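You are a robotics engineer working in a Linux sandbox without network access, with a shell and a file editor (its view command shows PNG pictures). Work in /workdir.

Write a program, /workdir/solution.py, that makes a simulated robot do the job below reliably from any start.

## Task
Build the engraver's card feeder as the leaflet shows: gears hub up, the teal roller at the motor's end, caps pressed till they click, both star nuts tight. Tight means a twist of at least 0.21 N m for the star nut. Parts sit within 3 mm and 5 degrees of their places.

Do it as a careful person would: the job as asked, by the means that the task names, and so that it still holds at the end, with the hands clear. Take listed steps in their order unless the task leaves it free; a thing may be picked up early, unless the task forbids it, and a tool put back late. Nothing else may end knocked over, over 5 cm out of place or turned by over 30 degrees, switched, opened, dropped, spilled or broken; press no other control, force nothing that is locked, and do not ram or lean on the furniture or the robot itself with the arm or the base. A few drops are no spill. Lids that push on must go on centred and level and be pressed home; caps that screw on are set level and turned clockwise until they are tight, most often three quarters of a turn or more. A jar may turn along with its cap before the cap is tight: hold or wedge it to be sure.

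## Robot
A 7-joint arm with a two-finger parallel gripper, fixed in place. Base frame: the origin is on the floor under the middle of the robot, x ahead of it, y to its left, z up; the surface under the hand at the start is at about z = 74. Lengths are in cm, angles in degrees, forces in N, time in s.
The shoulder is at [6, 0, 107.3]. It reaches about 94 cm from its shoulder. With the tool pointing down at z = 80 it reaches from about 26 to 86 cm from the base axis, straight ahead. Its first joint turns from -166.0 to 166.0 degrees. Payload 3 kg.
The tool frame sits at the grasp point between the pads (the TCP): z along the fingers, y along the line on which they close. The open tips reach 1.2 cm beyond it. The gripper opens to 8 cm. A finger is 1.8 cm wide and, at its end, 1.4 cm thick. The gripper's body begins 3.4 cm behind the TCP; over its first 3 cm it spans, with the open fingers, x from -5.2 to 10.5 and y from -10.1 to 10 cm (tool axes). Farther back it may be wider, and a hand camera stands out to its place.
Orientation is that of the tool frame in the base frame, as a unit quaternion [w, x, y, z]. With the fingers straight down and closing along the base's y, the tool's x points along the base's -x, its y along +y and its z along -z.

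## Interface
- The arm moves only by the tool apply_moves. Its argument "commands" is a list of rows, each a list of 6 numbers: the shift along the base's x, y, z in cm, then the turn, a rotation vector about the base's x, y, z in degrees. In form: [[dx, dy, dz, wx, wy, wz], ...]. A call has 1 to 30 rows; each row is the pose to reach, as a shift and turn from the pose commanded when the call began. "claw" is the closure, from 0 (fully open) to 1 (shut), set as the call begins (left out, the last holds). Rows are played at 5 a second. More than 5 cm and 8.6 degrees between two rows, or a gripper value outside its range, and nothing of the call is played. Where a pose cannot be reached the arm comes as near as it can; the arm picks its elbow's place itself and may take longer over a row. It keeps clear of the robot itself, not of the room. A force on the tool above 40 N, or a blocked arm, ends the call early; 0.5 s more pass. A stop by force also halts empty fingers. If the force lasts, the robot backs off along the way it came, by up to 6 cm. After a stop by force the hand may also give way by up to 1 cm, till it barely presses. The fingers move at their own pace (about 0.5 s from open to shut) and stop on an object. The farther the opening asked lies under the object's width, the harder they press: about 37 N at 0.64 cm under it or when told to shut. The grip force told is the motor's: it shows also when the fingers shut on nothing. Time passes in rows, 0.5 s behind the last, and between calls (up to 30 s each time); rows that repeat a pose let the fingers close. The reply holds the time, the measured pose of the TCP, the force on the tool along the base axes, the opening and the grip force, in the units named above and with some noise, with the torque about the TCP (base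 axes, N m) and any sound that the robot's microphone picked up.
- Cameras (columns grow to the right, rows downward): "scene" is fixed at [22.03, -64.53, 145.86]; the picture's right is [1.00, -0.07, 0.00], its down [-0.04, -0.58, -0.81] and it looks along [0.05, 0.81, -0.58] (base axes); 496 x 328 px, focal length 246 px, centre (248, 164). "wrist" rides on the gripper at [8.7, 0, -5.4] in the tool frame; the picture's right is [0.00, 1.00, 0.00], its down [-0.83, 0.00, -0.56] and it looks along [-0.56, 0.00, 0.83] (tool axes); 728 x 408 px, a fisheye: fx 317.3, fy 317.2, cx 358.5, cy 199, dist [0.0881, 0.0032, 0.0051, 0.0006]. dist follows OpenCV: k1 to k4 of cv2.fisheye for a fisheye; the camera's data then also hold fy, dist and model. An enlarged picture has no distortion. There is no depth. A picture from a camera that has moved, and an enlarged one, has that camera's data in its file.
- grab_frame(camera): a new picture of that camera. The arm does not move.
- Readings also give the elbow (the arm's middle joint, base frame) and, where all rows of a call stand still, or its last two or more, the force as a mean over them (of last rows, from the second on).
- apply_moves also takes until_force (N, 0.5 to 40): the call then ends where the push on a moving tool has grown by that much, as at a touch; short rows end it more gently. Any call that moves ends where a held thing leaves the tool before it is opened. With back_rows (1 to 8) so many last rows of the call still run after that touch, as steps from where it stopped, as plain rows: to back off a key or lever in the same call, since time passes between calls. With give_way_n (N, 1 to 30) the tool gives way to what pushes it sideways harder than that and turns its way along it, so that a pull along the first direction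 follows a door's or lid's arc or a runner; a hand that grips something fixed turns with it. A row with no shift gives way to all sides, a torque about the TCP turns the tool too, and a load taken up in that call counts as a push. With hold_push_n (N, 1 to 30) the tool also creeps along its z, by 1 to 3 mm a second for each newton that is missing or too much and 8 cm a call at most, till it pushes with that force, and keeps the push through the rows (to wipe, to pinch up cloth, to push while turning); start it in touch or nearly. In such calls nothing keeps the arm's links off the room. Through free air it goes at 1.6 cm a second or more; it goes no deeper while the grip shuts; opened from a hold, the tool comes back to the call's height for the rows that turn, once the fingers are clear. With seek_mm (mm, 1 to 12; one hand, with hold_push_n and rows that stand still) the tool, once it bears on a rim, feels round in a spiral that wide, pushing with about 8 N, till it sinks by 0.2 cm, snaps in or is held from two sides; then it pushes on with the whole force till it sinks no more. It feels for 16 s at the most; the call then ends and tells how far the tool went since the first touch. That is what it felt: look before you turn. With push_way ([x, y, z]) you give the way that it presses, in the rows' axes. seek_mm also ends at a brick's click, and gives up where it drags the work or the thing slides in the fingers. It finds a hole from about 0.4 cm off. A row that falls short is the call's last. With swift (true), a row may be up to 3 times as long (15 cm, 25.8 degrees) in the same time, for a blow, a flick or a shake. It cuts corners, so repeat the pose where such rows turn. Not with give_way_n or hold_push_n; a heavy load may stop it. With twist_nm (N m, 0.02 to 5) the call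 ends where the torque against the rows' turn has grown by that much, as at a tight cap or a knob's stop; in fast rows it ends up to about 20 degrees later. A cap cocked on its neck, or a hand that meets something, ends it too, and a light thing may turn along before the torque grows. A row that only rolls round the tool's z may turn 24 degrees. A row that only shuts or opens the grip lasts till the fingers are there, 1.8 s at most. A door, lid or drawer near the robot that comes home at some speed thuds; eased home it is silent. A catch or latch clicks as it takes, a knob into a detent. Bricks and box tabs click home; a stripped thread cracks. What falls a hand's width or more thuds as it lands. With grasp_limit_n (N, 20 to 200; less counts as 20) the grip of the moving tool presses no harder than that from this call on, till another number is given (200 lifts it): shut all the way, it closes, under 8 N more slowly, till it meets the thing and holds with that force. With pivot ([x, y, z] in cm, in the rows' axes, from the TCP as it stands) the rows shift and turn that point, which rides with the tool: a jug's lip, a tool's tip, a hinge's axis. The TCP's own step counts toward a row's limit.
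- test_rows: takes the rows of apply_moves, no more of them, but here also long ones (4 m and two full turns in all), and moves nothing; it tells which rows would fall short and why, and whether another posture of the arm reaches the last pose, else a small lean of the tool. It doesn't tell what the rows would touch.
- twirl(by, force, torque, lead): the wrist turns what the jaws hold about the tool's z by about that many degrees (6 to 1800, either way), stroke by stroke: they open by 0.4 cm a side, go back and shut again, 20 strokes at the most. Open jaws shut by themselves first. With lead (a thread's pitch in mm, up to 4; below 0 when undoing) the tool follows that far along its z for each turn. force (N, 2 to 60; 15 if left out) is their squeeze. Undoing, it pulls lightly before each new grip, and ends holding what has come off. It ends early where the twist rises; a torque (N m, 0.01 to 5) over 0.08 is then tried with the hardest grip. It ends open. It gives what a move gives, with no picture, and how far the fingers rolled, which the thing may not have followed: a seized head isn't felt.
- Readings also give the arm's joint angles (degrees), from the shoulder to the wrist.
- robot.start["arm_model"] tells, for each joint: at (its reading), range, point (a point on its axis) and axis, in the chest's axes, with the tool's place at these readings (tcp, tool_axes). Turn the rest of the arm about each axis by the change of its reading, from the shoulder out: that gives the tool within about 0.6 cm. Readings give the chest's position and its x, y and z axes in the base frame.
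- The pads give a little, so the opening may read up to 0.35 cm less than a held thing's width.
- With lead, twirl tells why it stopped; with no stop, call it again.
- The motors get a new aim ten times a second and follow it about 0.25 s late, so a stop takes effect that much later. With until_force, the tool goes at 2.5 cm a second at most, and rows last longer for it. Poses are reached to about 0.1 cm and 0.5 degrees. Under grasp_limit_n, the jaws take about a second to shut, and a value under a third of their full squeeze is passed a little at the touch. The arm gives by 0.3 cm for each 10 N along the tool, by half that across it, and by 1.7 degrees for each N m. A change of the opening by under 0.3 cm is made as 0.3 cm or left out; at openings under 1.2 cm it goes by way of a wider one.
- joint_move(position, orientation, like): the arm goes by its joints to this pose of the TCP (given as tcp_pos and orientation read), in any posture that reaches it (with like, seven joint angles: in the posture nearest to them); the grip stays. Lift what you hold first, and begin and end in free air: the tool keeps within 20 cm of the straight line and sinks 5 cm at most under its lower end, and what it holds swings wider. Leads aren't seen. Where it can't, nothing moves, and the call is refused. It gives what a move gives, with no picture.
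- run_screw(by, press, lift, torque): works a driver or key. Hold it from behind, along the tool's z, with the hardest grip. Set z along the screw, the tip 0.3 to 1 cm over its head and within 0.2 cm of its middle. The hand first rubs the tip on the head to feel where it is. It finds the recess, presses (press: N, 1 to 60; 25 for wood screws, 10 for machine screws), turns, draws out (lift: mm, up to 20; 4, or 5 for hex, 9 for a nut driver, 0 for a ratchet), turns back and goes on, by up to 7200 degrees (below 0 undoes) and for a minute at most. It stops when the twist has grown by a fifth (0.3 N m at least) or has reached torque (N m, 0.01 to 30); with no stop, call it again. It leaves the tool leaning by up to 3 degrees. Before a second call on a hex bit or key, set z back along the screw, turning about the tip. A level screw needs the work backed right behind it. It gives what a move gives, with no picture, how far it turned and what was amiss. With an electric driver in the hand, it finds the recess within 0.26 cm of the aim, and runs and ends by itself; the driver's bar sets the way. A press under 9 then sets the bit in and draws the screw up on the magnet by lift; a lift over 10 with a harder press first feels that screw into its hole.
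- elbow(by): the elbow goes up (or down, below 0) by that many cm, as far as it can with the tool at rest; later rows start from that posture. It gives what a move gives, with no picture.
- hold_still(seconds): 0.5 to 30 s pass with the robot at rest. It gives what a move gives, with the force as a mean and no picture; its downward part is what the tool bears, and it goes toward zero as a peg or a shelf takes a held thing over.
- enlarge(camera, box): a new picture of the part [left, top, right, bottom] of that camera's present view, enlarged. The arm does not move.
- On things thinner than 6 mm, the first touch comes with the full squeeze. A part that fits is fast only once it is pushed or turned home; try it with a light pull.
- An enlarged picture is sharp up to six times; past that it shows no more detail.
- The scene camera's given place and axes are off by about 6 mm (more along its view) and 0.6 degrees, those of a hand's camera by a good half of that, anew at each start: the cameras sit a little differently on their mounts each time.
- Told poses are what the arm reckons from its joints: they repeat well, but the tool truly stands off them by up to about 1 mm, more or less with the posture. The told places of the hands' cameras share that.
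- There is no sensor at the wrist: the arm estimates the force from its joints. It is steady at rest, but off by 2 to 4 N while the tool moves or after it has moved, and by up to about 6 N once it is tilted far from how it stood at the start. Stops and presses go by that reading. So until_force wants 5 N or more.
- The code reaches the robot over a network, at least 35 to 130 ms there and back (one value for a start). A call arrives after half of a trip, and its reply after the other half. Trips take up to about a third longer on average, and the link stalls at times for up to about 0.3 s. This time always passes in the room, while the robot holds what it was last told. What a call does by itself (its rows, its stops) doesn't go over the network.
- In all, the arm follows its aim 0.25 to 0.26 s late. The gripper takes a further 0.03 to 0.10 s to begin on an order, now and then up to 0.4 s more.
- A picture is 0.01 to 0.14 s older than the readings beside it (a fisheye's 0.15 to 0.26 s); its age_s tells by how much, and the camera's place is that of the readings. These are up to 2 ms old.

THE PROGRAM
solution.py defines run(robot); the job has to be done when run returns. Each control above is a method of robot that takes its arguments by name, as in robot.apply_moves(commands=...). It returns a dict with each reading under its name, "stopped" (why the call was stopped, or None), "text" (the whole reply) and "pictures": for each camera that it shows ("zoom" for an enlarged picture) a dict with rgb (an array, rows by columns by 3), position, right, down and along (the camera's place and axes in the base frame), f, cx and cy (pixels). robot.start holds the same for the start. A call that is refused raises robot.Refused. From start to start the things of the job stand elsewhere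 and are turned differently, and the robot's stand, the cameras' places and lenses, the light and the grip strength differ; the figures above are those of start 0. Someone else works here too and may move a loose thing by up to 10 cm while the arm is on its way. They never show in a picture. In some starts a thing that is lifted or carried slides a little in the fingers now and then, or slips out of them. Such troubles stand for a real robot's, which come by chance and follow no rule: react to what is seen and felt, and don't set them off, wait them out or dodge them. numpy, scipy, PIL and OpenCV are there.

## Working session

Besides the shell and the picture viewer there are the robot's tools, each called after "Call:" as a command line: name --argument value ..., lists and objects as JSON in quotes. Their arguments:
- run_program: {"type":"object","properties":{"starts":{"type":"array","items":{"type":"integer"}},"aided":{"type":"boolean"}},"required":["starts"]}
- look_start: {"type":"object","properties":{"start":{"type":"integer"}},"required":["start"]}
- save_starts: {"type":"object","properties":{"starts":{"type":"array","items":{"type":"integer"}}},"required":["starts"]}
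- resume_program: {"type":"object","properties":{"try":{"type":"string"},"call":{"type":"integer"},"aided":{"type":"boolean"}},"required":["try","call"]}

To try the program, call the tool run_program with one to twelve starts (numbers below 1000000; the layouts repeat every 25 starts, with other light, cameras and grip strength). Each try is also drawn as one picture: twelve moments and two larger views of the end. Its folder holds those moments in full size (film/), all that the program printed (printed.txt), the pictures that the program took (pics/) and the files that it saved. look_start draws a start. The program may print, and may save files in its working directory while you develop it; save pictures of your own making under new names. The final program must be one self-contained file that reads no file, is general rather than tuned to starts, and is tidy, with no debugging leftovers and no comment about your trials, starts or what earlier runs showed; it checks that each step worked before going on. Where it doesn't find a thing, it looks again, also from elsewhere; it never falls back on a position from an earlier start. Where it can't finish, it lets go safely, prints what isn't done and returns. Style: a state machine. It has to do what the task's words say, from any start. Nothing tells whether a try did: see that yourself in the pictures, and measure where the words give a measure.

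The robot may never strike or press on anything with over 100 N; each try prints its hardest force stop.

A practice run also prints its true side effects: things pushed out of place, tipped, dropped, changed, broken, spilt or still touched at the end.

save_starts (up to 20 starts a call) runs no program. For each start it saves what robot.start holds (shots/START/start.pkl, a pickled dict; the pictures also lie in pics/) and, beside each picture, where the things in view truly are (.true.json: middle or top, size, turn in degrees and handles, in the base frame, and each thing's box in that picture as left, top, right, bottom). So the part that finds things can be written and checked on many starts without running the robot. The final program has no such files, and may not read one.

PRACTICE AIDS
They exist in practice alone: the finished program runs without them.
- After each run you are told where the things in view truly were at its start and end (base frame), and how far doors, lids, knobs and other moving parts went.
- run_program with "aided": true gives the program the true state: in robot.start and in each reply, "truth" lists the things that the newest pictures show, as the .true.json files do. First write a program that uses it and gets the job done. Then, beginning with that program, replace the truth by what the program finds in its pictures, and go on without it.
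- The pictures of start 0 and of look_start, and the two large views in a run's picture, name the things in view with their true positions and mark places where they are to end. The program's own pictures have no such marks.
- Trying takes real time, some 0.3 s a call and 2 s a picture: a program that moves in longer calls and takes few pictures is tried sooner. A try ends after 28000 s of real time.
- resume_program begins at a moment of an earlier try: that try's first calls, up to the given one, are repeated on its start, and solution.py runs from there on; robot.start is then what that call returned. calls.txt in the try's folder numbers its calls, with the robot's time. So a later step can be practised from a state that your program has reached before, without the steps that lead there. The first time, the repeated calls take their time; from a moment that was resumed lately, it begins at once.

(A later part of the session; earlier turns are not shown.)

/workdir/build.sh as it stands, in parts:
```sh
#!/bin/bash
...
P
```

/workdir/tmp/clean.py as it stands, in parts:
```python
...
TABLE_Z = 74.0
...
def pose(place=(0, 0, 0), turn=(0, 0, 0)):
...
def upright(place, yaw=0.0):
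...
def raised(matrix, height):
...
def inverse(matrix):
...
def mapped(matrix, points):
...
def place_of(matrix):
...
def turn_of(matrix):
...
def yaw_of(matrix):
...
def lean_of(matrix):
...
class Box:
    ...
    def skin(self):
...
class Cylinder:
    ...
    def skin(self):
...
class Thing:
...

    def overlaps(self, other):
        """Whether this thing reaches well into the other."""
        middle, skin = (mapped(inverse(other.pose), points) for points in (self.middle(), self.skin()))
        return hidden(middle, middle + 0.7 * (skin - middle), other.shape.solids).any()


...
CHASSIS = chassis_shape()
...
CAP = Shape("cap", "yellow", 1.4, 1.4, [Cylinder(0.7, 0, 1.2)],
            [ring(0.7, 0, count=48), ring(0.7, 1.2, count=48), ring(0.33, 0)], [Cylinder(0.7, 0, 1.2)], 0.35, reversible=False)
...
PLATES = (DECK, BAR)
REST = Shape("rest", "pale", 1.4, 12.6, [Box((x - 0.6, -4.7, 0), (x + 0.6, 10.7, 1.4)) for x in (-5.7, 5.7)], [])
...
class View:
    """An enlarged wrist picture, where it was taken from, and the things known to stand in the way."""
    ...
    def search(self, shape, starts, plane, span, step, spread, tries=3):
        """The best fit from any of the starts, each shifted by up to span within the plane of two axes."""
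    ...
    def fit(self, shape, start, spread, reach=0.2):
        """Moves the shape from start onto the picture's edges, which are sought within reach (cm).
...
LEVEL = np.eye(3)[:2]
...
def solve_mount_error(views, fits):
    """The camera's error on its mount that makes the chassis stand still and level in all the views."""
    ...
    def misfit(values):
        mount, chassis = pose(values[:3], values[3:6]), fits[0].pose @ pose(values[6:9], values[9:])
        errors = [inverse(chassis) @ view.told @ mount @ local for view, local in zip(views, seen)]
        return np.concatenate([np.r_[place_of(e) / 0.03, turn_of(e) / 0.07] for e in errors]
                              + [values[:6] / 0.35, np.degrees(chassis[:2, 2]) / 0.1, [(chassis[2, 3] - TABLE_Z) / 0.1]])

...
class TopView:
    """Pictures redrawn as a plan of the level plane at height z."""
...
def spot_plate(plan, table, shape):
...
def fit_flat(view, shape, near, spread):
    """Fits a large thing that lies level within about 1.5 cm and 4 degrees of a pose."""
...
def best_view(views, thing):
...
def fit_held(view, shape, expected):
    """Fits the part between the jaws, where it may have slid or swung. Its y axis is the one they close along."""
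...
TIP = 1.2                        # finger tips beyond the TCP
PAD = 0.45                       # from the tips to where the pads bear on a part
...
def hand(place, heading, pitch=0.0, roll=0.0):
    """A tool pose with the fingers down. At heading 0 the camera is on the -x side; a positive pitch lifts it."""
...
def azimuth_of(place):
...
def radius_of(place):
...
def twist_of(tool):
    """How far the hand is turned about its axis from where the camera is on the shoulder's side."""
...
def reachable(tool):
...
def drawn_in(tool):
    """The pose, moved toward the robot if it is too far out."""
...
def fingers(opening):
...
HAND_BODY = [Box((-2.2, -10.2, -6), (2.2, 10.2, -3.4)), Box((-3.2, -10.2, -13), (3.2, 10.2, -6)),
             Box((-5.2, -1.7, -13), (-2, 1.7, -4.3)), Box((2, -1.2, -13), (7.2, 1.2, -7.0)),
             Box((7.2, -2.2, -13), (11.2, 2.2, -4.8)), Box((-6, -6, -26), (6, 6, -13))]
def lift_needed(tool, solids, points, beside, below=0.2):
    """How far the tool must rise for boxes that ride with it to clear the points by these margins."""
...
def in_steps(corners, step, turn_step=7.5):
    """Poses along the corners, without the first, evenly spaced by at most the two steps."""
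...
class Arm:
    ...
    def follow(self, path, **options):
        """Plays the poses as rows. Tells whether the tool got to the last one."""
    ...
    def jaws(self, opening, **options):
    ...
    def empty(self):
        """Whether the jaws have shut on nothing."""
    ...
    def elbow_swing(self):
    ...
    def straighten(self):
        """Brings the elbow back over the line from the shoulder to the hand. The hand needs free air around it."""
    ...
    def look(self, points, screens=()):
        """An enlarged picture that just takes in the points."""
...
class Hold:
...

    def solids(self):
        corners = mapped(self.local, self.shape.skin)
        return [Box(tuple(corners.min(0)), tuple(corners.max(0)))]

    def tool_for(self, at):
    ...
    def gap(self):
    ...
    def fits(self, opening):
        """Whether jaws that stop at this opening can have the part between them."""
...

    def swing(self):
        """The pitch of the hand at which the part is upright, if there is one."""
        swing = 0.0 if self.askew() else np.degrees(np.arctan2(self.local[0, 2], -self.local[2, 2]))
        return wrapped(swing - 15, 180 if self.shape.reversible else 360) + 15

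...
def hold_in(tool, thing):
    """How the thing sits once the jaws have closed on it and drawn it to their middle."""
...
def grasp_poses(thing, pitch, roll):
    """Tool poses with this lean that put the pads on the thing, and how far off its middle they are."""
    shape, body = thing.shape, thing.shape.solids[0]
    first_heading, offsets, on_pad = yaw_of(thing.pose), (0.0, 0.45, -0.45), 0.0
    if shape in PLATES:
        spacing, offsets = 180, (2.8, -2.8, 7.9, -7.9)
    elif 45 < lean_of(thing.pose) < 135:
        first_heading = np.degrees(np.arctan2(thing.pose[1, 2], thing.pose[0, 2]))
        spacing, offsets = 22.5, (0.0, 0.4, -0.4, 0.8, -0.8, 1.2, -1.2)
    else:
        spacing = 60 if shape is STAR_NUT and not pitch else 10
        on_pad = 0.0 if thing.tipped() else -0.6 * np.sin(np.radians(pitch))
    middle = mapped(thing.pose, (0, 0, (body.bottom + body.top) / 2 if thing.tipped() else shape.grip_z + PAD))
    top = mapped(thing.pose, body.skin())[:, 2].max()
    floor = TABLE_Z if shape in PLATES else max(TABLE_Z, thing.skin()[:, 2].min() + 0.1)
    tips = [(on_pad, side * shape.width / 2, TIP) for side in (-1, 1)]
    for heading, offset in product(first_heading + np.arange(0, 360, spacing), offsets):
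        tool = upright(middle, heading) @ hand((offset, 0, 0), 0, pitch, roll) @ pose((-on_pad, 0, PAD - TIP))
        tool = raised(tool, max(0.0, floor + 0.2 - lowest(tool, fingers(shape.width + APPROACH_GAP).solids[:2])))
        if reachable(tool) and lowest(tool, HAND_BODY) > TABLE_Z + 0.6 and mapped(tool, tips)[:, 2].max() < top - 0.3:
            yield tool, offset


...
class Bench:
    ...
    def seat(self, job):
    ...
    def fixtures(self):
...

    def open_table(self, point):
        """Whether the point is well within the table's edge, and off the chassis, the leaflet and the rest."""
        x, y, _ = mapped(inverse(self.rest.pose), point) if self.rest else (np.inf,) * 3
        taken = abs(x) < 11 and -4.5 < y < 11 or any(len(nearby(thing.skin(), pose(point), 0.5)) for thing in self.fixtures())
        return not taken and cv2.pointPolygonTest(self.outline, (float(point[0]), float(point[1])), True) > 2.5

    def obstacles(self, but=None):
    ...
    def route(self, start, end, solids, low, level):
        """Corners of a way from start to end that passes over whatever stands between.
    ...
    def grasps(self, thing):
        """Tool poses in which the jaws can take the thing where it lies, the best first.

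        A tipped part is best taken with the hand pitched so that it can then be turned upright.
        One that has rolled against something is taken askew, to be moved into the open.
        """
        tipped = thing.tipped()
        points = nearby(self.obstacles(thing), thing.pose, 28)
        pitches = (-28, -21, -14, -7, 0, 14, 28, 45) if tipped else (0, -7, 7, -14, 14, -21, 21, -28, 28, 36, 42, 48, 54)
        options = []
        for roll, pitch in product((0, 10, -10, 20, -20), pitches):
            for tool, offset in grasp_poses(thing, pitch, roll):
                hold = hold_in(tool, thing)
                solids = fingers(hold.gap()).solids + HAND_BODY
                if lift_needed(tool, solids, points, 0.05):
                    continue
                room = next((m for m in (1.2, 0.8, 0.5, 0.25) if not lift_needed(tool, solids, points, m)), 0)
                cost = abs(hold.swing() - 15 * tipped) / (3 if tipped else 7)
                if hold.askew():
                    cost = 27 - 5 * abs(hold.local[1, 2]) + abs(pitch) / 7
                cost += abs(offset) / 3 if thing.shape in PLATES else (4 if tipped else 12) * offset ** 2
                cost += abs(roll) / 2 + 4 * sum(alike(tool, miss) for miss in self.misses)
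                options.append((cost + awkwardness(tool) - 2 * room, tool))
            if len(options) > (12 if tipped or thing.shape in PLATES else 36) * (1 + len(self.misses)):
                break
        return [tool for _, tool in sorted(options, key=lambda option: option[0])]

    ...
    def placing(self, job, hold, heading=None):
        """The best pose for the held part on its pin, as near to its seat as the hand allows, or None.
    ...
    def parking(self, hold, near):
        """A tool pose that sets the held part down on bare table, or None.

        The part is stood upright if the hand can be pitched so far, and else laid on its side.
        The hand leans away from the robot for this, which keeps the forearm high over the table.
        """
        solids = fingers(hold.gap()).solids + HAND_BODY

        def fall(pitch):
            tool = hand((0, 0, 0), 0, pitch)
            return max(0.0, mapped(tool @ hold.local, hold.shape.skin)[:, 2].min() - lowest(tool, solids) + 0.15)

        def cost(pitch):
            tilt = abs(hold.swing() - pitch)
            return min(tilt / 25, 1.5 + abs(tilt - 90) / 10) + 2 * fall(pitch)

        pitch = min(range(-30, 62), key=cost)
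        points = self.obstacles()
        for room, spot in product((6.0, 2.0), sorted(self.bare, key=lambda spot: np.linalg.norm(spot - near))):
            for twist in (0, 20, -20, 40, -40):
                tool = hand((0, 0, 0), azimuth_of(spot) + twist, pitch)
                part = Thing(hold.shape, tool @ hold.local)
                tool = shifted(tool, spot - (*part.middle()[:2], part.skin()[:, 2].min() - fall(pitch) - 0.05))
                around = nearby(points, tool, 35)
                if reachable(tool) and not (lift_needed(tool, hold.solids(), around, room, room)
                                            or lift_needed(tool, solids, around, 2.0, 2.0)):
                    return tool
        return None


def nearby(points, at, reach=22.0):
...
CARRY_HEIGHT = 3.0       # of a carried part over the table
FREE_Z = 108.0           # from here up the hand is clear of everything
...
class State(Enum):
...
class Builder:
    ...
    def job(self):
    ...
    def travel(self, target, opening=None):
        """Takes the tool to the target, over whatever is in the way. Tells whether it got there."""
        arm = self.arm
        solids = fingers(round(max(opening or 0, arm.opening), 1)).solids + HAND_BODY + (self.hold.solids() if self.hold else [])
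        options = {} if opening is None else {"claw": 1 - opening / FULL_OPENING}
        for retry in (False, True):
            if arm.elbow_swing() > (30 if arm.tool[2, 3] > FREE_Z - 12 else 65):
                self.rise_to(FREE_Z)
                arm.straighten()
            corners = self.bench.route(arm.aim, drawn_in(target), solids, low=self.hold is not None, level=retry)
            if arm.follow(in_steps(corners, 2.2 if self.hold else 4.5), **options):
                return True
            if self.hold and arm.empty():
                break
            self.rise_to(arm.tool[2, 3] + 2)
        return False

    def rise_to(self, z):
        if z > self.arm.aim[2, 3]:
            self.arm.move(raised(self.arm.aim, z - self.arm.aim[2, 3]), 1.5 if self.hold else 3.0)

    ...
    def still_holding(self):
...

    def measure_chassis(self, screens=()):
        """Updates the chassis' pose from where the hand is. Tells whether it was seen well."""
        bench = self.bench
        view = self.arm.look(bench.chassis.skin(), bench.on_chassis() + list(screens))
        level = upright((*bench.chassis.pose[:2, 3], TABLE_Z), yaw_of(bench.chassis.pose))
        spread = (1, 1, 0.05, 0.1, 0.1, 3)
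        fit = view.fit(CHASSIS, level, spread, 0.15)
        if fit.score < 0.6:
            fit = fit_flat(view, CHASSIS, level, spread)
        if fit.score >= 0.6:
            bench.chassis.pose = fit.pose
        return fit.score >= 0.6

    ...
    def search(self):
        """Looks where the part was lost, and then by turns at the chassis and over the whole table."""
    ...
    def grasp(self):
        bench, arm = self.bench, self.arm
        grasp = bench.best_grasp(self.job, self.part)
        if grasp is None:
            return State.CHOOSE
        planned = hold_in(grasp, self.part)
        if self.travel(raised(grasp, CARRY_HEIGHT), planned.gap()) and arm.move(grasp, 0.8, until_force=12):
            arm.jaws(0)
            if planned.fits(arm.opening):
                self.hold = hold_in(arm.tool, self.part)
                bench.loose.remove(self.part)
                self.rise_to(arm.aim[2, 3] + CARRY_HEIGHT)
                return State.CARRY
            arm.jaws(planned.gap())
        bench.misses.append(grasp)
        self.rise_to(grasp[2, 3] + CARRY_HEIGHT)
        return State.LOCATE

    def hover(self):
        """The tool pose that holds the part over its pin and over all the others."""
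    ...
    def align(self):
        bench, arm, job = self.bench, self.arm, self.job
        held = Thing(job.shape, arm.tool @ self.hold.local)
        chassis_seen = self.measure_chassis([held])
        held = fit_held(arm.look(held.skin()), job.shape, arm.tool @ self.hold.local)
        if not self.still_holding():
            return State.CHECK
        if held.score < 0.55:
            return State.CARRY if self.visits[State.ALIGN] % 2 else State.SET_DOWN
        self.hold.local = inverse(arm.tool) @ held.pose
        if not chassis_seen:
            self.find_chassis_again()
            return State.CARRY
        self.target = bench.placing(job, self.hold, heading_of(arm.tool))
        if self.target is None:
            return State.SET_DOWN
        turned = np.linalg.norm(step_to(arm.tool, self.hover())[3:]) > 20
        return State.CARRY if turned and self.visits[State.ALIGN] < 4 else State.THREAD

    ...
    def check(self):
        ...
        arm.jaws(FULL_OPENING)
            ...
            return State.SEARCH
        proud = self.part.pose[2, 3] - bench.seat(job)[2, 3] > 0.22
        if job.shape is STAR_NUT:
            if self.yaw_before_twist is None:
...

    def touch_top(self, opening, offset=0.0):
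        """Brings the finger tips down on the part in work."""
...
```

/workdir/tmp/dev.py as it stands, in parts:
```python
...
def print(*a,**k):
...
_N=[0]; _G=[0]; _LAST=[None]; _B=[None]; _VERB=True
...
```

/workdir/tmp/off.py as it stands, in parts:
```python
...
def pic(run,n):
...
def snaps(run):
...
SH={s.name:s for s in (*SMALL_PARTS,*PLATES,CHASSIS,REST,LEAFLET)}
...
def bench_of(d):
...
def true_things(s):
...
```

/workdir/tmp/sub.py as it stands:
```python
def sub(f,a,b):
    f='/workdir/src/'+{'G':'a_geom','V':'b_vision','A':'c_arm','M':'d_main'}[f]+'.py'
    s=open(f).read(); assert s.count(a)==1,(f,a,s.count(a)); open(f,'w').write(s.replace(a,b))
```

```bash
cd /workdir/tmp && grep -h "held deck\|held bearing" ../runs/03[03]_start*/log.txt | awk '{print $3, ($3=="deck")?$4:$5}' | sort | tr '\n' ' '; cat > t21.py <<'P'
from off import *
import re
def held_cases(pat,runs='033'):
    for f in sorted(glob.glob(f'/workdir/runs/{runs}_start*/log.txt')):
        run=f.split('/')[-2]; ds=None
        for l in open(f):
            m=re.search(r"v(\d+) held ("+pat+")",l)
            if m:
                n=int(m[1]); ds=ds or snaps(run); d=[d for d in ds if d['n']<n][-1]; sh=SH[m[2]]
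                v=View(pic(run,n),d['err']); tool=v.told@inverse(d['mount']); v.screens=[Thing(fingers(round(sh.width,1)),tool)]
                yield run,n,v,sh,tool,tool@d['hold']
if __name__=='__main__':
  rng=np.random.default_rng(0)
  for run,n,v,sh,tool,exp in held_cases('deck|bearing bar'):
    if run.endswith('119') and n>101: continue
    f=fit_held(v,sh,exp); p0=v.pose.copy(); out=[]
    for k in range(4):
        v.pose=p0@pose(rng.normal(0,(.05,.05,.2)),rng.normal(0,.15,3)); out.append(round(fit_held(v,sh,exp@pose((rng.normal(0,.3),0,rng.normal(0,.15)),(0,rng.normal(0,3),0))).score,2))
    v.pose=p0
    print(run[-3:],n,sh.name[:4],round(place_of(inverse(tool)@exp)[0],1),round(f.score,2),'perturbed',out,'shifted',[round(fit_held(v,sh,exp@pose((s,0,0))).score,2) for s in (-5.6,-3.4,-2,2,3.4,5.6)],flush=True)
P
timeout 560 python3 t21.py
```

```text
bearing 0.39 bearing 0.40 bearing 0.48 bearing 0.50 bearing 0.88 bearing 0.91 bearing 0.91 bearing 0.92 bearing 0.93 bearing 0.93 bearing 0.93 bearing 0.93 bearing 0.93 bearing 0.94 bearing 0.94 bearing 0.94 bearing 0.94 bearing 0.94 bearing 0.94 bearing 0.94 bearing 0.94 bearing 0.94 bearing 0.94 bearing 0.94 bearing 0.94 bearing 0.95 bearing 0.97 bearing 0.97 bearing 0.97 bearing 0.98 bearing 0.98 deck 0.89 deck 0.90 deck 0.90 deck 0.91 deck 0.92 deck 0.92 deck 0.93 deck 0.93 deck 0.93 deck 0.94 deck 0.94 deck 0.94 deck 0.94 deck 0.94 deck 0.95 deck 0.98 100 40 deck 2.8 0.9 perturbed [0.43, 0.93, 0.44, 0.89] shifted [0.63, 0.42, 0.46, 0.41, 0.42, 0.69]
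100 99 bear -2.9 0.91 perturbed [0.88, 0.6, 0.88, 0.63] shifted [0.66, 0.52, 0.51, 0.49, 0.52, 0.73]
105 40 deck 2.8 0.93 perturbed [0.93, 0.93, 0.94, 0.93] shifted [0.67, 0.4, 0.43, 0.39, 0.4, 0.7]
105 91 bear 2.8 0.94 perturbed [0.94, 0.92, 0.95, 0.93] shifted [0.68, 0.53, 0.57, 0.58, 0.57, 0.79]
108 40 deck 2.8 0.94 perturbed [0.89, 0.95, 0.89, 0.93] shifted [0.64, 0.45, 0.45, 0.4, 0.43, 0.73]
108 94 bear -2.7 0.95 perturbed [0.96, 0.95, 0.96, 0.95] shifted [0.73, 0.55, 0.49, 0.5, 0.56, 0.75]
112 40 deck 2.8 0.95 perturbed [0.83, 0.9, 0.33, 0.94] shifted [0.61, 0.39, 0.39, 0.42, 0.41, 0.68]
112 94 bear 2.7 0.91 perturbed [0.55, 0.91, 0.56, 0.91] shifted [0.67, 0.56, 0.51, 0.58, 0.56, 0.79]
115 43 deck 2.9 0.93 perturbed [0.91, 0.92, 0.66, 0.93] shifted [0.59, 0.39, 0.38, 0.4, 0.4, 0.72]
115 94 bear -2.8 0.94 perturbed [0.96, 0.95, 0.65, 0.96] shifted [0.74, 0.54, 0.52, 0.51, 0.55, 0.76]
116 40 deck 2.8 0.93 perturbed [0.81, 0.49, 0.93, 0.93] shifted [0.63, 0.47, 0.43, 0.45, 0.45, 0.74]
116 91 bear -2.7 0.92 perturbed [0.58, 0.5, 0.48, 0.44] shifted [0.79, 0.55, 0.53, 0.58, 0.56, 0.6]
118 40 deck 2.9 0.92 perturbed [0.92, 0.85, 0.92, 0.91] shifted [0.6, 0.43, 0.41, 0.4, 0.42, 0.71]
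118 91 bear 2.8 0.93 perturbed [0.93, 0.95, 0.93, 0.93] shifted [0.7, 0.55, 0.51, 0.56, 0.55, 0.73]
119 40 deck 2.8 0.94 perturbed [0.97, 0.95, 0.63, 0.96] shifted [0.63, 0.36, 0.46, 0.43, 0.46, 0.75]
119 95 bear -2.8 0.96 perturbed [0.94, 0.96, 0.96, 0.94] shifted [0.73, 0.54, 0.44, 0.39, 0.42, 0.5]
119 97 bear -2.8 0.98 perturbed [0.98, 0.97, 0.98, 0.44] shifted [0.72, 0.51, 0.4, 0.43, 0.47, 0.48]
119 101 bear 2.8 0.42 perturbed [0.35, 0.34, 0.38, 0.36] shifted [0.32, 0.38, 0.48, 0.45, 0.56, 0.55]
120 40 deck 2.8 0.93 perturbed [0.45, 0.92, 0.47, 0.91] shifted [0.62, 0.41, 0.43, 0.41, 0.42, 0.71]
120 91 bear -2.6 0.91 perturbed [0.3, 0.49, 0.46, 0.38] shifted [0.74, 0.59, 0.57, 0.55, 0.54, 0.59]
122 40 deck -2.8 0.92 perturbed [0.91, 0.41, 0.35, 0.93] shifted [0.64, 0.41, 0.43, 0.33, 0.4, 0.68]
124 40 deck 2.8 0.97 perturbed [0.98, 0.98, 0.98, 0.75] shifted [0.64, 0.43, 0.43, 0.46, 0.41, 0.77]
124 93 bear -2.6 0.93 perturbed [0.93, 0.93, 0.94, 0.92] shifted [0.62, 0.53, 0.54, 0.61, 0.58, 0.94]
```

```bash
cd /workdir/tmp && python3 - <<'P'
from sub import sub
sub('V','''    spread = (0.5, 0.04, 0.5, 0.3, 5, 0.5 if shape in PLATES else 8 if shape.period else 0.01)
    best = view.fit(shape, expected, spread, 0.12)
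    if best.score < 0.8:
        middle = pose((0, 0, shape.height / 2))
        starts = [expected @ middle @ pose(turn=(0, swing, 0)) @ inverse(middle) for swing in range(-30, 31, 5)]
        slid = view.search(shape, starts, expected[:3, [0, 2]].T, 1.0, 0.08, spread, tries=5)
        best = max(best, slid, key=lambda thing: thing.score)
    return best''','''    spread = (0.5, 0.04, 0.5, 0.3, 5, 0.5 if shape in PLATES else 8 if shape.period else 0.01)
    middle = pose((0, 0, shape.height / 2))
    starts = [expected @ middle @ pose(turn=(0, swing, 0)) @ inverse(middle) for swing in np.arange(-30, 31, 2.5)]
    best = view.fit(shape, expected, spread, 0.3 if shape in PLATES else 0.12)
    for step in (0.08, 0.25, 0.5) if shape in PLATES else (0.08, 0.16):
        if best.score < 0.85:
            slid = view.search(shape, starts, expected[:3, [0, 2]].T, 1.0, step, spread, tries=5)
            best = max(best, slid, view.fit(shape, slid.pose, spread, 0.3), key=lambda thing: thing.score)
    return best''')
P
sed -i 's/for s in (-5.6,-3.4,-2,2,3.4,5.6)/for s in (-5.6,5.6)/; s/range(4)/range(8)/' t21.py; timeout 560 python3 t21.py
```

```text
100 40 deck 2.8 0.9 perturbed [0.9, 0.89, 0.9, 0.89, 0.93, 0.9, 0.93, 0.9] shifted [0.63, 0.73]
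100 99 bear -2.9 0.91 perturbed [0.91, 0.89, 0.88, 0.88, 0.88, 0.9, 0.88, 0.9] shifted [0.78, 0.73]
105 40 deck 2.8 0.94 perturbed [0.93, 0.93, 0.93, 0.93, 0.94, 0.94, 0.93, 0.94] shifted [0.68, 0.7]
105 91 bear 2.8 0.94 perturbed [0.94, 0.94, 0.94, 0.94, 0.94, 0.94, 0.93, 0.93] shifted [0.68, 0.84]
108 40 deck 2.8 0.94 perturbed [0.94, 0.96, 0.93, 0.95, 0.95, 0.95, 0.94, 0.94] shifted [0.66, 0.73]
108 94 bear -2.7 0.95 perturbed [0.96, 0.96, 0.95, 0.95, 0.97, 0.97, 0.96, 0.96] shifted [0.73, 0.75]
112 40 deck 2.8 0.95 perturbed [0.94, 0.94, 0.95, 0.95, 0.94, 0.95, 0.95, 0.91] shifted [0.94, 0.72]
112 94 bear 2.7 0.89 perturbed [0.89, 0.88, 0.89, 0.88, 0.88, 0.88, 0.88, 0.9] shifted [0.67, 0.79]
115 43 deck 2.9 0.93 perturbed [0.92, 0.93, 0.93, 0.93, 0.93, 0.93, 0.93, 0.93] shifted [0.69, 0.72]
115 94 bear -2.8 0.94 perturbed [0.95, 0.95, 0.95, 0.96, 0.95, 0.96, 0.95, 0.95] shifted [0.74, 0.77]
116 40 deck 2.8 0.94 perturbed [0.94, 0.94, 0.93, 0.93, 0.94, 0.93, 0.87, 0.93] shifted [0.63, 0.75]
116 91 bear -2.7 0.92 perturbed [0.93, 0.93, 0.92, 0.92, 0.92, 0.92, 0.93, 0.92] shifted [0.79, 0.61]
118 40 deck 2.9 0.92 perturbed [0.92, 0.93, 0.93, 0.93, 0.93, 0.92, 0.93, 0.92] shifted [0.61, 0.71]
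118 91 bear 2.8 0.92 perturbed [0.93, 0.93, 0.93, 0.94, 0.94, 0.93, 0.93, 0.93] shifted [0.71, 0.73]
119 40 deck 2.8 0.95 perturbed [0.89, 0.97, 0.97, 0.95, 0.96, 0.96, 0.95, 0.96] shifted [0.63, 0.76]
119 95 bear -2.8 0.96 perturbed [0.96, 0.95, 0.96, 0.95, 0.97, 0.96, 0.96, 0.94] shifted [0.73, 0.72]
119 97 bear -2.8 0.98 perturbed [0.98, 0.98, 0.97, 0.97, 0.98, 0.97, 0.98, 0.97] shifted [0.73, 0.7]
119 101 bear 2.8 0.42 perturbed [0.42, 0.39, 0.39, 0.43, 0.37, 0.41, 0.42, 0.4] shifted [0.32, 0.56]
120 40 deck 2.8 0.94 perturbed [0.94, 0.92, 0.94, 0.91, 0.93, 0.94, 0.95, 0.93] shifted [0.62, 0.74]
120 91 bear -2.6 0.91 perturbed [0.92, 0.91, 0.91, 0.92, 0.93, 0.91, 0.89, 0.9] shifted [0.73, 0.59]
122 40 deck -2.8 0.91 perturbed [0.92, 0.94, 0.92, 0.91, 0.91, 0.91, 0.92, 0.91] shifted [0.64, 0.69]
124 40 deck 2.8 0.98 perturbed [0.97, 0.98, 0.98, 0.98, 0.97, 0.97, 0.98, 0.97] shifted [0.65, 0.77]
124 93 bear -2.6 0.94 perturbed [0.93, 0.93, 0.93, 0.94, 0.94, 0.94, 0.92, 0.92] shifted [0.62, 0.94]
```

```bash
cd /workdir && awk '/^CHOOSE star nut at the far/{c++} c>=1' runs/033_start100/log.txt | awk '/^SCREW/{c++} c>=1' | cut -c1-200 | grep -v "^CHECK\|apply . {} \|claw" | head -40
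```

```text
SCREW  c535
  c536 t1002 twirl 0 {'by': 1080.0, 'force': 20, 'torque': 0.2, 'lead': 1.25} -> [35.17, 28.1, 82.79] F[-0.2, 1.0, 0.3] w4.44 g0.0 q3 5 q7 104  {'fingers rolled': 1040.0, 'strokes': 7}
  c537 t1062 twirl 0 {'by': 1080.0, 'force': 20, 'torque': 0.2, 'lead': 1.25} -> [35.14, 28.1, 82.41] F[0.4, 1.2, 1.3] w4.44 g0.0 q3 5 q7 105  {'fingers rolled': 900.0, 'strokes': 6}
  c538 t1096 twirl 0 {'by': 601.81, 'force': 20, 'torque': 0.2, 'lead': 1.25} -> [35.11, 28.06, 82.37] F[-1.0, 2.6, 1.5] w4.36 g0.0 q3 30 q7 -61 the twist at the wrist rose to the torque asked for {'f
   v110 pin star nut 0.94 [35.07 28.05 80.77] yaw -109.7 lean 0.1 moved [ 0.096 -0.016  0.004][ 0.11 -0.09 27.03]
TIGHTEN  c543
  c546 t1103 apply 2 {'until_force': 8} -> [35.06, 28.06, 83.78] F[0.6, 0.7, 1.4] w1.6 g0.1 q3 32 q7 -65  
  c547 t1104 apply 8 {'until_force': 8} -> [35.07, 28.08, 83.52] F[0.5, 0.2, 2.6] w1.6 g0.1 q3 32 q7 -64 stopped in row 5: the force on the tool changed by as much as was aske 
  c548 t1107 apply 8 {'hold_push_n': 30} -> [35.11, 28.11, 83.52] F[-2.9, -6.4, 30.2] w1.64 g2.6 q3 32 q7 -64  
  c549 t1111 apply 20 {'hold_push_n': 30} -> [35.3, 27.89, 83.51] F[-1.8, -11.1, 31.1] w1.56 g0.0 q3 26 q7 -27  
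   v111 pin star nut 0.91 [35.06 28.08 80.75] yaw -119.9 lean 0.0 moved [ 0.082 -0.041 -0.02 ][ 0.02  0.07 16.81]
TIGHTEN  c553
  c556 t1118 apply 2 {'until_force': 8} -> [35.08, 28.1, 83.77] F[2.0, 1.7, 1.4] w1.6 g0.2 q3 26 q7 -26  
  c557 t1120 apply 8 {'until_force': 8} -> [35.05, 28.1, 83.52] F[1.8, 2.0, 1.5] w1.6 g0.1 q3 26 q7 -26 stopped in row 5: the force on the tool changed by as much as was aske 
  c558 t1122 apply 8 {'hold_push_n': 30} -> [35.07, 28.1, 83.51] F[-4.5, -4.6, 30.0] w1.6 g0.4 q3 26 q7 -26  
  c559 t1123 apply 20 {'hold_push_n': 30} -> [35.13, 28.09, 83.54] F[1.5, 2.7, 1.1] w1.6 g0.0 q3 26 q7 -25 stopped in row 2: the force on the tool passed its limit at 46 N (the  
   v112 pin star nut 0.88 [35.07 28.08 80.76] yaw -120.0 lean 0.0 moved [ 0.073 -0.04  -0.013][ 0.03  0.04 16.74]
TIGHTEN  c563
  c566 t1130 apply 3 {'until_force': 8} -> [35.1, 28.08, 83.75] F[0.6, 0.9, 0.2] w1.6 g0.0 q3 26 q7 -26  
  c567 t1131 apply 8 {'until_force': 8} -> [35.1, 28.09, 83.54] F[1.1, 0.3, 0.9] w1.6 g0.1 q3 26 q7 -25 stopped in row 4: the force on the tool changed by as much as was aske 
  c568 t1133 apply 8 {'hold_push_n': 30} -> [35.13, 28.09, 83.53] F[-5.0, -6.1, 28.9] w1.64 g1.6 q3 26 q7 -25  
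  c569 t1134 apply 21 {'hold_push_n': 30} -> [35.14, 28.08, 83.58] F[0.9, 1.5, 1.3] w1.6 g0.0 q3 26 q7 -24 stopped in row 3: the force on the tool passed its limit at 52 N (the  
   v113 pin star nut 0.87 [35.07 28.06 80.78] yaw -120.2 lean 0.0 moved [ 0.085 -0.02   0.007][ 0.07  0.05 16.5 ]
TIGHTEN  c573
  c576 t1141 apply 2 {'until_force': 8} -> [35.16, 28.09, 83.79] F[-0.4, 1.1, 1.6] w1.6 g0.1 q3 26 q7 -24  
  c577 t1143 apply 8 {'until_force': 8} -> [35.09, 28.09, 83.52] F[-0.5, 0.5, 1.9] w1.6 g0.1 q3 26 q7 -23 stopped in row 4: the force on the tool changed by as much as was aske 
  c578 t1145 apply 8 {'hold_push_n': 30} -> [35.1, 28.09, 83.51] F[-7.2, -5.7, 29.8] w1.58 g0.1 q3 26 q7 -23  
  c579 t1150 apply 21 {'hold_push_n': 30} -> [35.19, 28.11, 83.52] F[-2.2, -3.9, 28.4] w1.58 g0.1 q3 20 q7 15  
   v114 pin star nut 0.86 [35.10 28.09 80.79] yaw -122.6 lean 0.1 moved [ 0.047 -0.029  0.018][-0.08  0.08 14.06]
## 20 star nut c583: CHO LOC GRA CAR ALI THR SCR CHE TIG CHE TIG CHE TIG CHE TIG CHE
CHOOSE  c583
The card feeder is built.
## END done 20 calls 584 real 4105 grip 30.7 CHO
```

```bash
cd /workdir && grep "passed its limit" runs/033_start108/log.txt | cut -c1-130; grep -h "hold_push_n" runs/033_start*/log.txt | grep "apply 2[01]" | grep -o "q3 -\?[0-9]*" | awk '{a=$2<0?-$2:$2; print int(a/5)*5}' | sort -n | uniq -c | tr '\n' ' '; cd tmp; python3 - <<'P'
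from off import *
d=[d for d in snaps('033_start122') if d['call']==399][0]; b=bench_of(d); t=[t for t in b.loose if t.shape is CAP][0]
print(t.pose[:3,2],radius_of(t.middle()),azimuth_of(t.middle()))
for g in b.grasps(t)[:12]:
    h=hold_in(g,t); print(round(twist_of(g)),round(180-lean_of(g)),'along',round(h.local[1,2],2),'mid',np.round(mapped(h.local,(0,0,.6)),2),round(h.swing()))
P
```

```text
  c485 t892 apply 21 {'hold_push_n': 30} -> [52.64, 60.35, 83.5] F[-2.1, -2.4, 0.3] w1.56 g0.1 q3 17 q7 -33 stopped in row 21: the
  c495 t908 apply 21 {'hold_push_n': 30} -> [52.64, 60.22, 83.51] F[-0.5, -2.7, -0.6] w1.54 g0.0 q3 12 q7 -4 stopped in row 18: th
  c541 t1126 apply 21 {'hold_push_n': 30} -> [40.24, 47.13, 83.5] F[-1.9, -2.0, 0.0] w1.56 g0.0 q3 19 q7 -54 stopped in row 6: the
     10 0       8 5       9 10       7 15       2 20       3 25 [-5.71497083e-01 -8.20603848e-01  6.39571456e-04] 88.85625313795525 29.022540708400065
142 45 along 0.71 mid [ 0.16 -0.07  1.72] 0
188 45 along 0.38 mid [-0.12 -0.04  1.44] 0
188 45 along 0.38 mid [ 0.16 -0.04  1.72] 0
141 45 along 0.71 mid [ 0.44 -0.07  2.01] 0
188 45 along 0.38 mid [ 0.44 -0.04  2.01] 0
```

```bash
cd /workdir/tmp && python3 - <<'P'
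from sub import sub
sub('V','''[(chassis[2, 3] - TABLE_Z) / 0.1]])''','''[(chassis[2, 3] - TABLE_Z) / 0.035]])''')
sub('A','''    def solids(self):
        corners = mapped(self.local, self.shape.skin)
        return [Box(tuple(corners.min(0)), tuple(corners.max(0)))]
''','''    def solids(self, sway=0.0):
        """A box round the part, with room for it to swing between the pads by this angle."""
        pads = pose((0, 0, TIP - PAD))
        corners = np.concatenate([mapped(pads @ pose(turn=(0, swing, 0)) @ inverse(pads) @ self.local, self.shape.skin)
                                  for swing in (-sway, sway)])
        return [Box(tuple(corners.min(0)), tuple(corners.max(0)))]
''')
sub('A','''    def swing(self):
''','''    def firm(self):
        """Whether the pads reach far enough round a part that lies on its side not to shoot it away."""
        body, along = self.shape.solids[0], abs(self.local[1, 2])
        x, _, z = mapped(self.local, (0, 0, (body.bottom + body.top) / 2))
        half_contact = (body.top - body.bottom) / 2 if along < 0.2 else body.radius if along > 0.93 else 0.3
        return np.hypot(max(0.0, abs(x) - 0.55), max(0.0, z - 0.95)) <= half_contact - 0.25

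    def swing(self):
''')
sub('G','''    def overlaps(self, other):''','''    def on_its_side(self):
        return 45 < lean_of(self.pose) < 135

    def overlaps(self, other):''')
sub('A','''    elif 45 < lean_of(thing.pose) < 135:''','''    elif thing.on_its_side():''')
sub('A','''                if lift_needed(tool, solids, points, 0.05):
                    continue''','''                if thing.on_its_side() and not hold.firm() or lift_needed(tool, solids, points, 0.05):
                    continue''')
sub('A','''    def open_table(self, point):
        """Whether the point is well within the table's edge, and off the chassis, the leaflet and the rest."""
        x, y, _ = mapped(inverse(self.rest.pose), point) if self.rest else (np.inf,) * 3
        taken = abs(x) < 11 and -4.5 < y < 11 or any(len(nearby(thing.skin(), pose(point), 0.5)) for thing in self.fixtures())
        return not taken and cv2.pointPolygonTest(self.outline, (float(point[0]), float(point[1])), True) > 2.5
''','''    def over_table(self, point):
        return cv2.pointPolygonTest(self.outline, (float(point[0]), float(point[1])), True) > 2.5

    def open_table(self, point):
        """Whether the point is well within the table's edge, and off the chassis, the leaflet and the rest."""
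        x, y, _ = mapped(inverse(self.rest.pose), point) if self.rest else (np.inf,) * 3
        taken = abs(x) < 11 and -4.5 < y < 11 or any(len(nearby(thing.skin(), pose(point), 0.5)) for thing in self.fixtures())
        return not taken and self.over_table(point)
''')
sub('A','''                around = nearby(points, tool, 35)
                if reachable(tool) and not (lift_needed(tool, hold.solids(), around, room, room)
                                            or lift_needed(tool, solids, around, 2.0, 2.0)):
                    return tool
''','''                around = nearby(points, tool, 35)
                crowded = lift_needed(tool, hold.solids(), around, room, room) or lift_needed(tool, solids, around, 2.0, 2.0)
                if reachable(tool) and not crowded and all(map(self.over_table, mapped(tool @ hold.local, hold.shape.skin))):
                    return tool
''')
sub('M','''        solids = fingers(round(max(opening or 0, arm.opening), 1)).solids + HAND_BODY + (self.hold.solids() if self.hold else [])
''','''        held = self.hold.solids(sway=10) if self.hold else []
        solids = fingers(round(max(opening or 0, arm.opening), 1)).solids + HAND_BODY + held
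''')
sub('M','''            if arm.elbow_swing() > (30 if arm.tool[2, 3] > FREE_Z - 12 else 65):
                self.rise_to(FREE_Z)
                arm.straighten()
''','''            self.straighten_elbow(30 if arm.tool[2, 3] > FREE_Z - 12 else 65)
''')
sub('M','''    def rise_to(self, z):''','''    def straighten_elbow(self, limit):
        if self.arm.elbow_swing() > limit:
            self.rise_to(FREE_Z)
            self.arm.straighten()

    def rise_to(self, z):''')
sub('M','''    def measure_chassis(self, screens=()):''','''    def measure_hold(self):
        """Updates how the part sits between the jaws. Tells whether it was seen well."""
        arm, hold = self.arm, self.hold
        view = arm.look(Thing(hold.shape, arm.tool @ hold.local).skin())
        fit = fit_held(view, hold.shape, arm.tool @ hold.local)
        seen = fit.score > (0.83 - 0.03 * self.visits[State.GRASP] if hold.shape in PLATES else 0.55)
        if seen:
            hold.local = inverse(arm.tool) @ fit.pose
        return seen

    def measure_chassis(self, screens=()):''')
sub('M','''            if planned.fits(arm.opening):
                self.hold = hold_in(arm.tool, self.part)
                bench.loose.remove(self.part)
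                self.rise_to(arm.aim[2, 3] + CARRY_HEIGHT)
                return State.CARRY
            arm.jaws(planned.gap())
''','''            self.hold = hold_in(arm.tool, self.part)
            # The jaws do not feel it if a long part has been moved along its length.
            if planned.fits(arm.opening) and (self.part.shape not in PLATES or self.measure_hold()):
                bench.loose.remove(self.part)
                self.rise_to(arm.aim[2, 3] + CARRY_HEIGHT)
                return State.CARRY
            self.hold = None
            arm.jaws(planned.gap())
''')
sub('M','''        held = Thing(job.shape, arm.tool @ self.hold.local)
        chassis_seen = self.measure_chassis([held])
        held = fit_held(arm.look(held.skin()), job.shape, arm.tool @ self.hold.local)
        if not self.still_holding():
            return State.CHECK
        if held.score < 0.55:
            return State.CARRY if self.visits[State.ALIGN] % 2 else State.SET_DOWN
        self.hold.local = inverse(arm.tool) @ held.pose
''','''        chassis_seen = self.measure_chassis([Thing(job.shape, arm.tool @ self.hold.local)])
        hold_seen = self.measure_hold()
        if not self.still_holding():
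            return State.CHECK
        if not hold_seen:
            return State.CARRY if self.visits[State.ALIGN] % 2 else State.SET_DOWN
''')
sub('M','''bench.seat(job)[2, 3] > 0.22
''','''bench.seat(job)[2, 3] > 0.22 + 0.05 * min(self.visits[State.PRESS] + self.visits[State.SCREW], 4)
''')
sub('M','''        arm = self.arm
        tool = self.touch_top(1.6)
''','''        arm = self.arm
        self.straighten_elbow(10)
        tool = self.touch_top(1.6)
''')
P
cat > t22.py <<'P'
from off import *
import re
for f in sorted(glob.glob('/workdir/runs/033_start*/log.txt')):
    run=f.split('/')[-2]; d=[d for d in snaps(run) if d['state']=='CALIBRATE'][0]; e=[d for d in snaps(run) if d['state']=='CHOOSE'][0]
    vs=[View(pic(run,d['n']+k)) for k in (1,2,3,4)]
    for v in vs: v.screens=[Thing(fingers(8.0),v.told@inverse(d['mount']))]
    fs=[fit_flat(v,CHASSIS,d['chassis'][1],(1,1,.5,.5,.5,5)) for v in vs]; m,c=solve_mount_error(vs,fs)
    tr=[t for t in true_things(int(run[-3:])) if t.shape is CHASSIS][0]
    print(run[-3:],np.round(place_of(m),2),np.round(turn_of(m),2),'was',np.round(place_of(e['err']),2),'chassis err',np.round(place_of(c)-place_of(tr.pose),2),'was',np.round(place_of(e['chassis'][1])-place_of(tr.pose),2),round(lean_of(c),2))
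P
python3 t22.py
```

```text
100 [-0.22  0.24  0.46] [-0.21  0.04  0.13] was [-0.22  0.26  0.41] chassis err [-0.03 -0.09  0.01] was [-0.03 -0.09  0.07] 0.11
101 [ 0.   -0.17 -0.07] [-0.21 -0.09 -0.06] was [ 0.   -0.08 -0.3 ] chassis err [ 0.13 -0.06  0.03] was [ 0.11 -0.06  0.28] 0.06
105 [0.15 0.25 0.5 ] [0.04 0.04 0.29] was [0.15 0.25 0.49] chassis err [-0.05  0.01  0.  ] was [-0.05  0.01  0.02] 0.12
108 [-0.18  0.19 -0.27] [0.13 0.13 0.15] was [-0.18  0.19 -0.28] chassis err [ 0.03 -0.01  0.  ] was [ 0.03 -0.01  0.01] 0.13
112 [0.13 0.03 0.72] [-0.09  0.   -0.06] was [0.13 0.05 0.66] chassis err [-0.05  0.04  0.01] was [-0.05  0.04  0.07] 0.28
115 [ 0.24  0.1  -0.64] [0.05 0.08 0.23] was [ 0.24  0.1  -0.64] chassis err [ 0.03 -0.05 -0.  ] was [ 0.03 -0.05 -0.  ] 0.05
116 [-0.17  0.18 -0.15] [ 0.15 -0.22 -0.02] was [-0.17  0.19 -0.19] chassis err [-0.04 -0.07  0.01] was [-0.04 -0.07  0.04] 0.13
118 [-0.26  0.1   0.03] [0.04 0.14 0.35] was [-0.26  0.12 -0.03] chassis err [-0.01  0.06  0.02] was [-0.01  0.06  0.08] 0.07
119 [-0.1   0.   -0.88] [-0.51  0.1  -0.01] was [-0.1  -0.02 -0.81] chassis err [-0.02  0.   -0.02] was [-0.02  0.   -0.09] 0.28
120 [0.31 0.14 0.41] [ 0.04 -0.12  0.16] was [0.31 0.16 0.35] chassis err [0.03 0.   0.01] was [0.03 0.   0.08] 0.15
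122 [-0.3  -0.11 -0.27] [-0.47  0.25  0.36] was [-0.3  -0.09 -0.35] chassis err [-0.03  0.11  0.02] was [-0.03  0.12  0.1 ] 0.22
124 [-0.    0.56  0.02] [ 0.19 -0.18 -0.04] was [-0.    0.57 -0.02] chassis err [-0.02 -0.07  0.01] was [-0.02 -0.07  0.05] 0.15
```

```bash
cd /workdir/tmp && python3 - <<'P'
from sub import sub
sub('V','''def find_plate(views, table, shape, middle, half):
    """The deck or the bar, on its rest or on the table, whichever way round it lies."""
    found = []
    for height in (REST.height, 0.0):
        spot = spot_plate(TopView(views, middle, half, 0.4, TABLE_Z + height + shape.height), table, shape)
        if spot:
            found += [fit_flat(best_view(views, spot), shape, spot.pose @ upright((0, 0, 0), turn), (1, 1, 0.1, 0.3, 0.3, 5))
                      for turn in range(0, 360, 540 - shape.period)]
    return max((thing for thing in found if thing.score > 0.7), key=lambda thing: thing.score, default=None)
''','''def fit_aslant(view, shape, near):
    """Fits a plate that lies on other things, with its middle near that of the pose."""
    starts = [near @ upright((0, 0, 0), turn) @ pose(turn=(0, pitch, 0)) @ pose(turn=(roll, 0, 0))
              for turn, pitch, roll in product(range(-6, 7, 3), range(-25, 26, 5), range(-36, 37, 12))]
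    return view.search(shape, starts, LEVEL, 1.5, 0.5, (1, 1, 1, 10, 5, 5), tries=10)


def find_plate(views, table, shape, middle, half, sought):
    """The deck or the bar, whichever way round it lies. If it is sought, it is found even where it has fallen."""
    def spots(heights):
        for height in heights:
            spot = spot_plate(TopView(views, middle, half, 0.4, TABLE_Z + height + shape.height), table, shape)
            for turn in range(0, shape.period, 180) if spot else ():
                yield best_view(views, spot), spot.pose @ upright((0, 0, 0), turn)

    found = [fit_flat(view, shape, near, (1, 1, 0.1, 0.3, 0.3, 5)) for view, near in spots((REST.height, 0.0))]
    if sought and all(thing.score < 0.85 for thing in found):
        found += [fit_aslant(view, shape, near) for view, near in spots((1.0, 2.5, 4.0, 6.0, 8.0))]
    return max((thing for thing in found if thing.score > 0.7), key=lambda thing: thing.score, default=None)
''')
sub('M','''find_plate(views, bench.table, shape, middle, half + 10) for''','''find_plate(views, bench.table, shape, middle, half + 10, shape is sought) for''')
sub('A','''    first_heading, offsets, on_pad = yaw_of(thing.pose), (0.0, 0.45, -0.45), 0.0
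    if shape in PLATES:
        spacing, offsets = 180, (2.8, -2.8, 7.9, -7.9)
    elif thing.on_its_side():
        first_heading = np.degrees(np.arctan2(thing.pose[1, 2], thing.pose[0, 2]))
''','''    first_turn, offsets, on_pad = (0, 0, yaw_of(thing.pose)), (0.0, 0.45, -0.45), 0.0
    if shape in PLATES:
        first_turn, spacing, offsets = turn_of(thing.pose), 180, (2.8, -2.8, 7.9, -7.9)
    elif thing.on_its_side():
        first_turn = (0, 0, np.degrees(np.arctan2(thing.pose[1, 2], thing.pose[0, 2])))
''')
sub('A','''    for heading, offset in product(first_heading + np.arange(0, 360, spacing), offsets):
        tool = upright(middle, heading) @ hand((offset, 0, 0), 0, pitch, roll) @ pose((-on_pad, 0, PAD - TIP))
''','''    for turn, offset in product(np.arange(0, 360, spacing), offsets):
        tool = pose(middle, first_turn) @ upright((0, 0, 0), turn) @ hand((offset, 0, 0), 0, pitch, roll)
        tool = tool @ pose((-on_pad, 0, PAD - TIP))
''')
P
cat > x9.py <<'P'

# plates only: take, drop on the way, recover; again and again
_PLAN=[None,0,False]
def _EACH(b,state):
    arm,bench=b.arm,b.bench
    if state is State.CHOOSE and _PLAN[0] is None:
        _PLAN[0]=np.random.default_rng(int(abs(bench.chassis.pose[0,3])*7+abs(bench.chassis.pose[1,3])*131)+_SEED)
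        b.todo=[j for j in b.todo if j.shape in PLATES]
        if _PLAN[0].random()<.5: b.todo.reverse()
    if state is not State.CARRY or not b.hold or arm.empty(): return state
    rng=_PLAN[0]
    b.target=bench.placing(b.job,b.hold)
    if b.target is None: return state
    if _PLAN[1]: print('## recovered',b.job.shape.name,'lean',round(lean_of(b.part.pose)),'z',round(b.part.pose[2,3],1),{k.name[:3]:v for k,v in b.visits.items() if v>1})
    if _PLAN[1]==6: return State.FINISH
    b.visits,b.searches,bench.misses,bench.blanks=Counter(),0,[],[]
    _PLAN[1]+=1
    tool=raised(b.hover()@pose((0,7,0)),3)
    path=in_steps(bench.route(arm.aim,drawn_in(tool),fingers(round(arm.opening,1)).solids+HAND_BODY+b.hold.solids(10),True,False),2.2)
    k=int(rng.integers(0,len(path)))
    arm.follow(path[:k+1]); arm.follow([path[min(k+1,len(path)-1)]],claw=0.0); arm.jaws(0)
    print('## dropped',b.job.shape.name,np.round(mapped(inverse(bench.chassis.pose),place_of(path[k])),1),f'c{arm.robot.n} v{_N[0]+1}')
    return state
_STOP=98
P
cd ..; ./build.sh dev "_SEED=0" "SWEEPS=SWEEPS[:1]" tmp/x9.py
```

```text
(no output)
```

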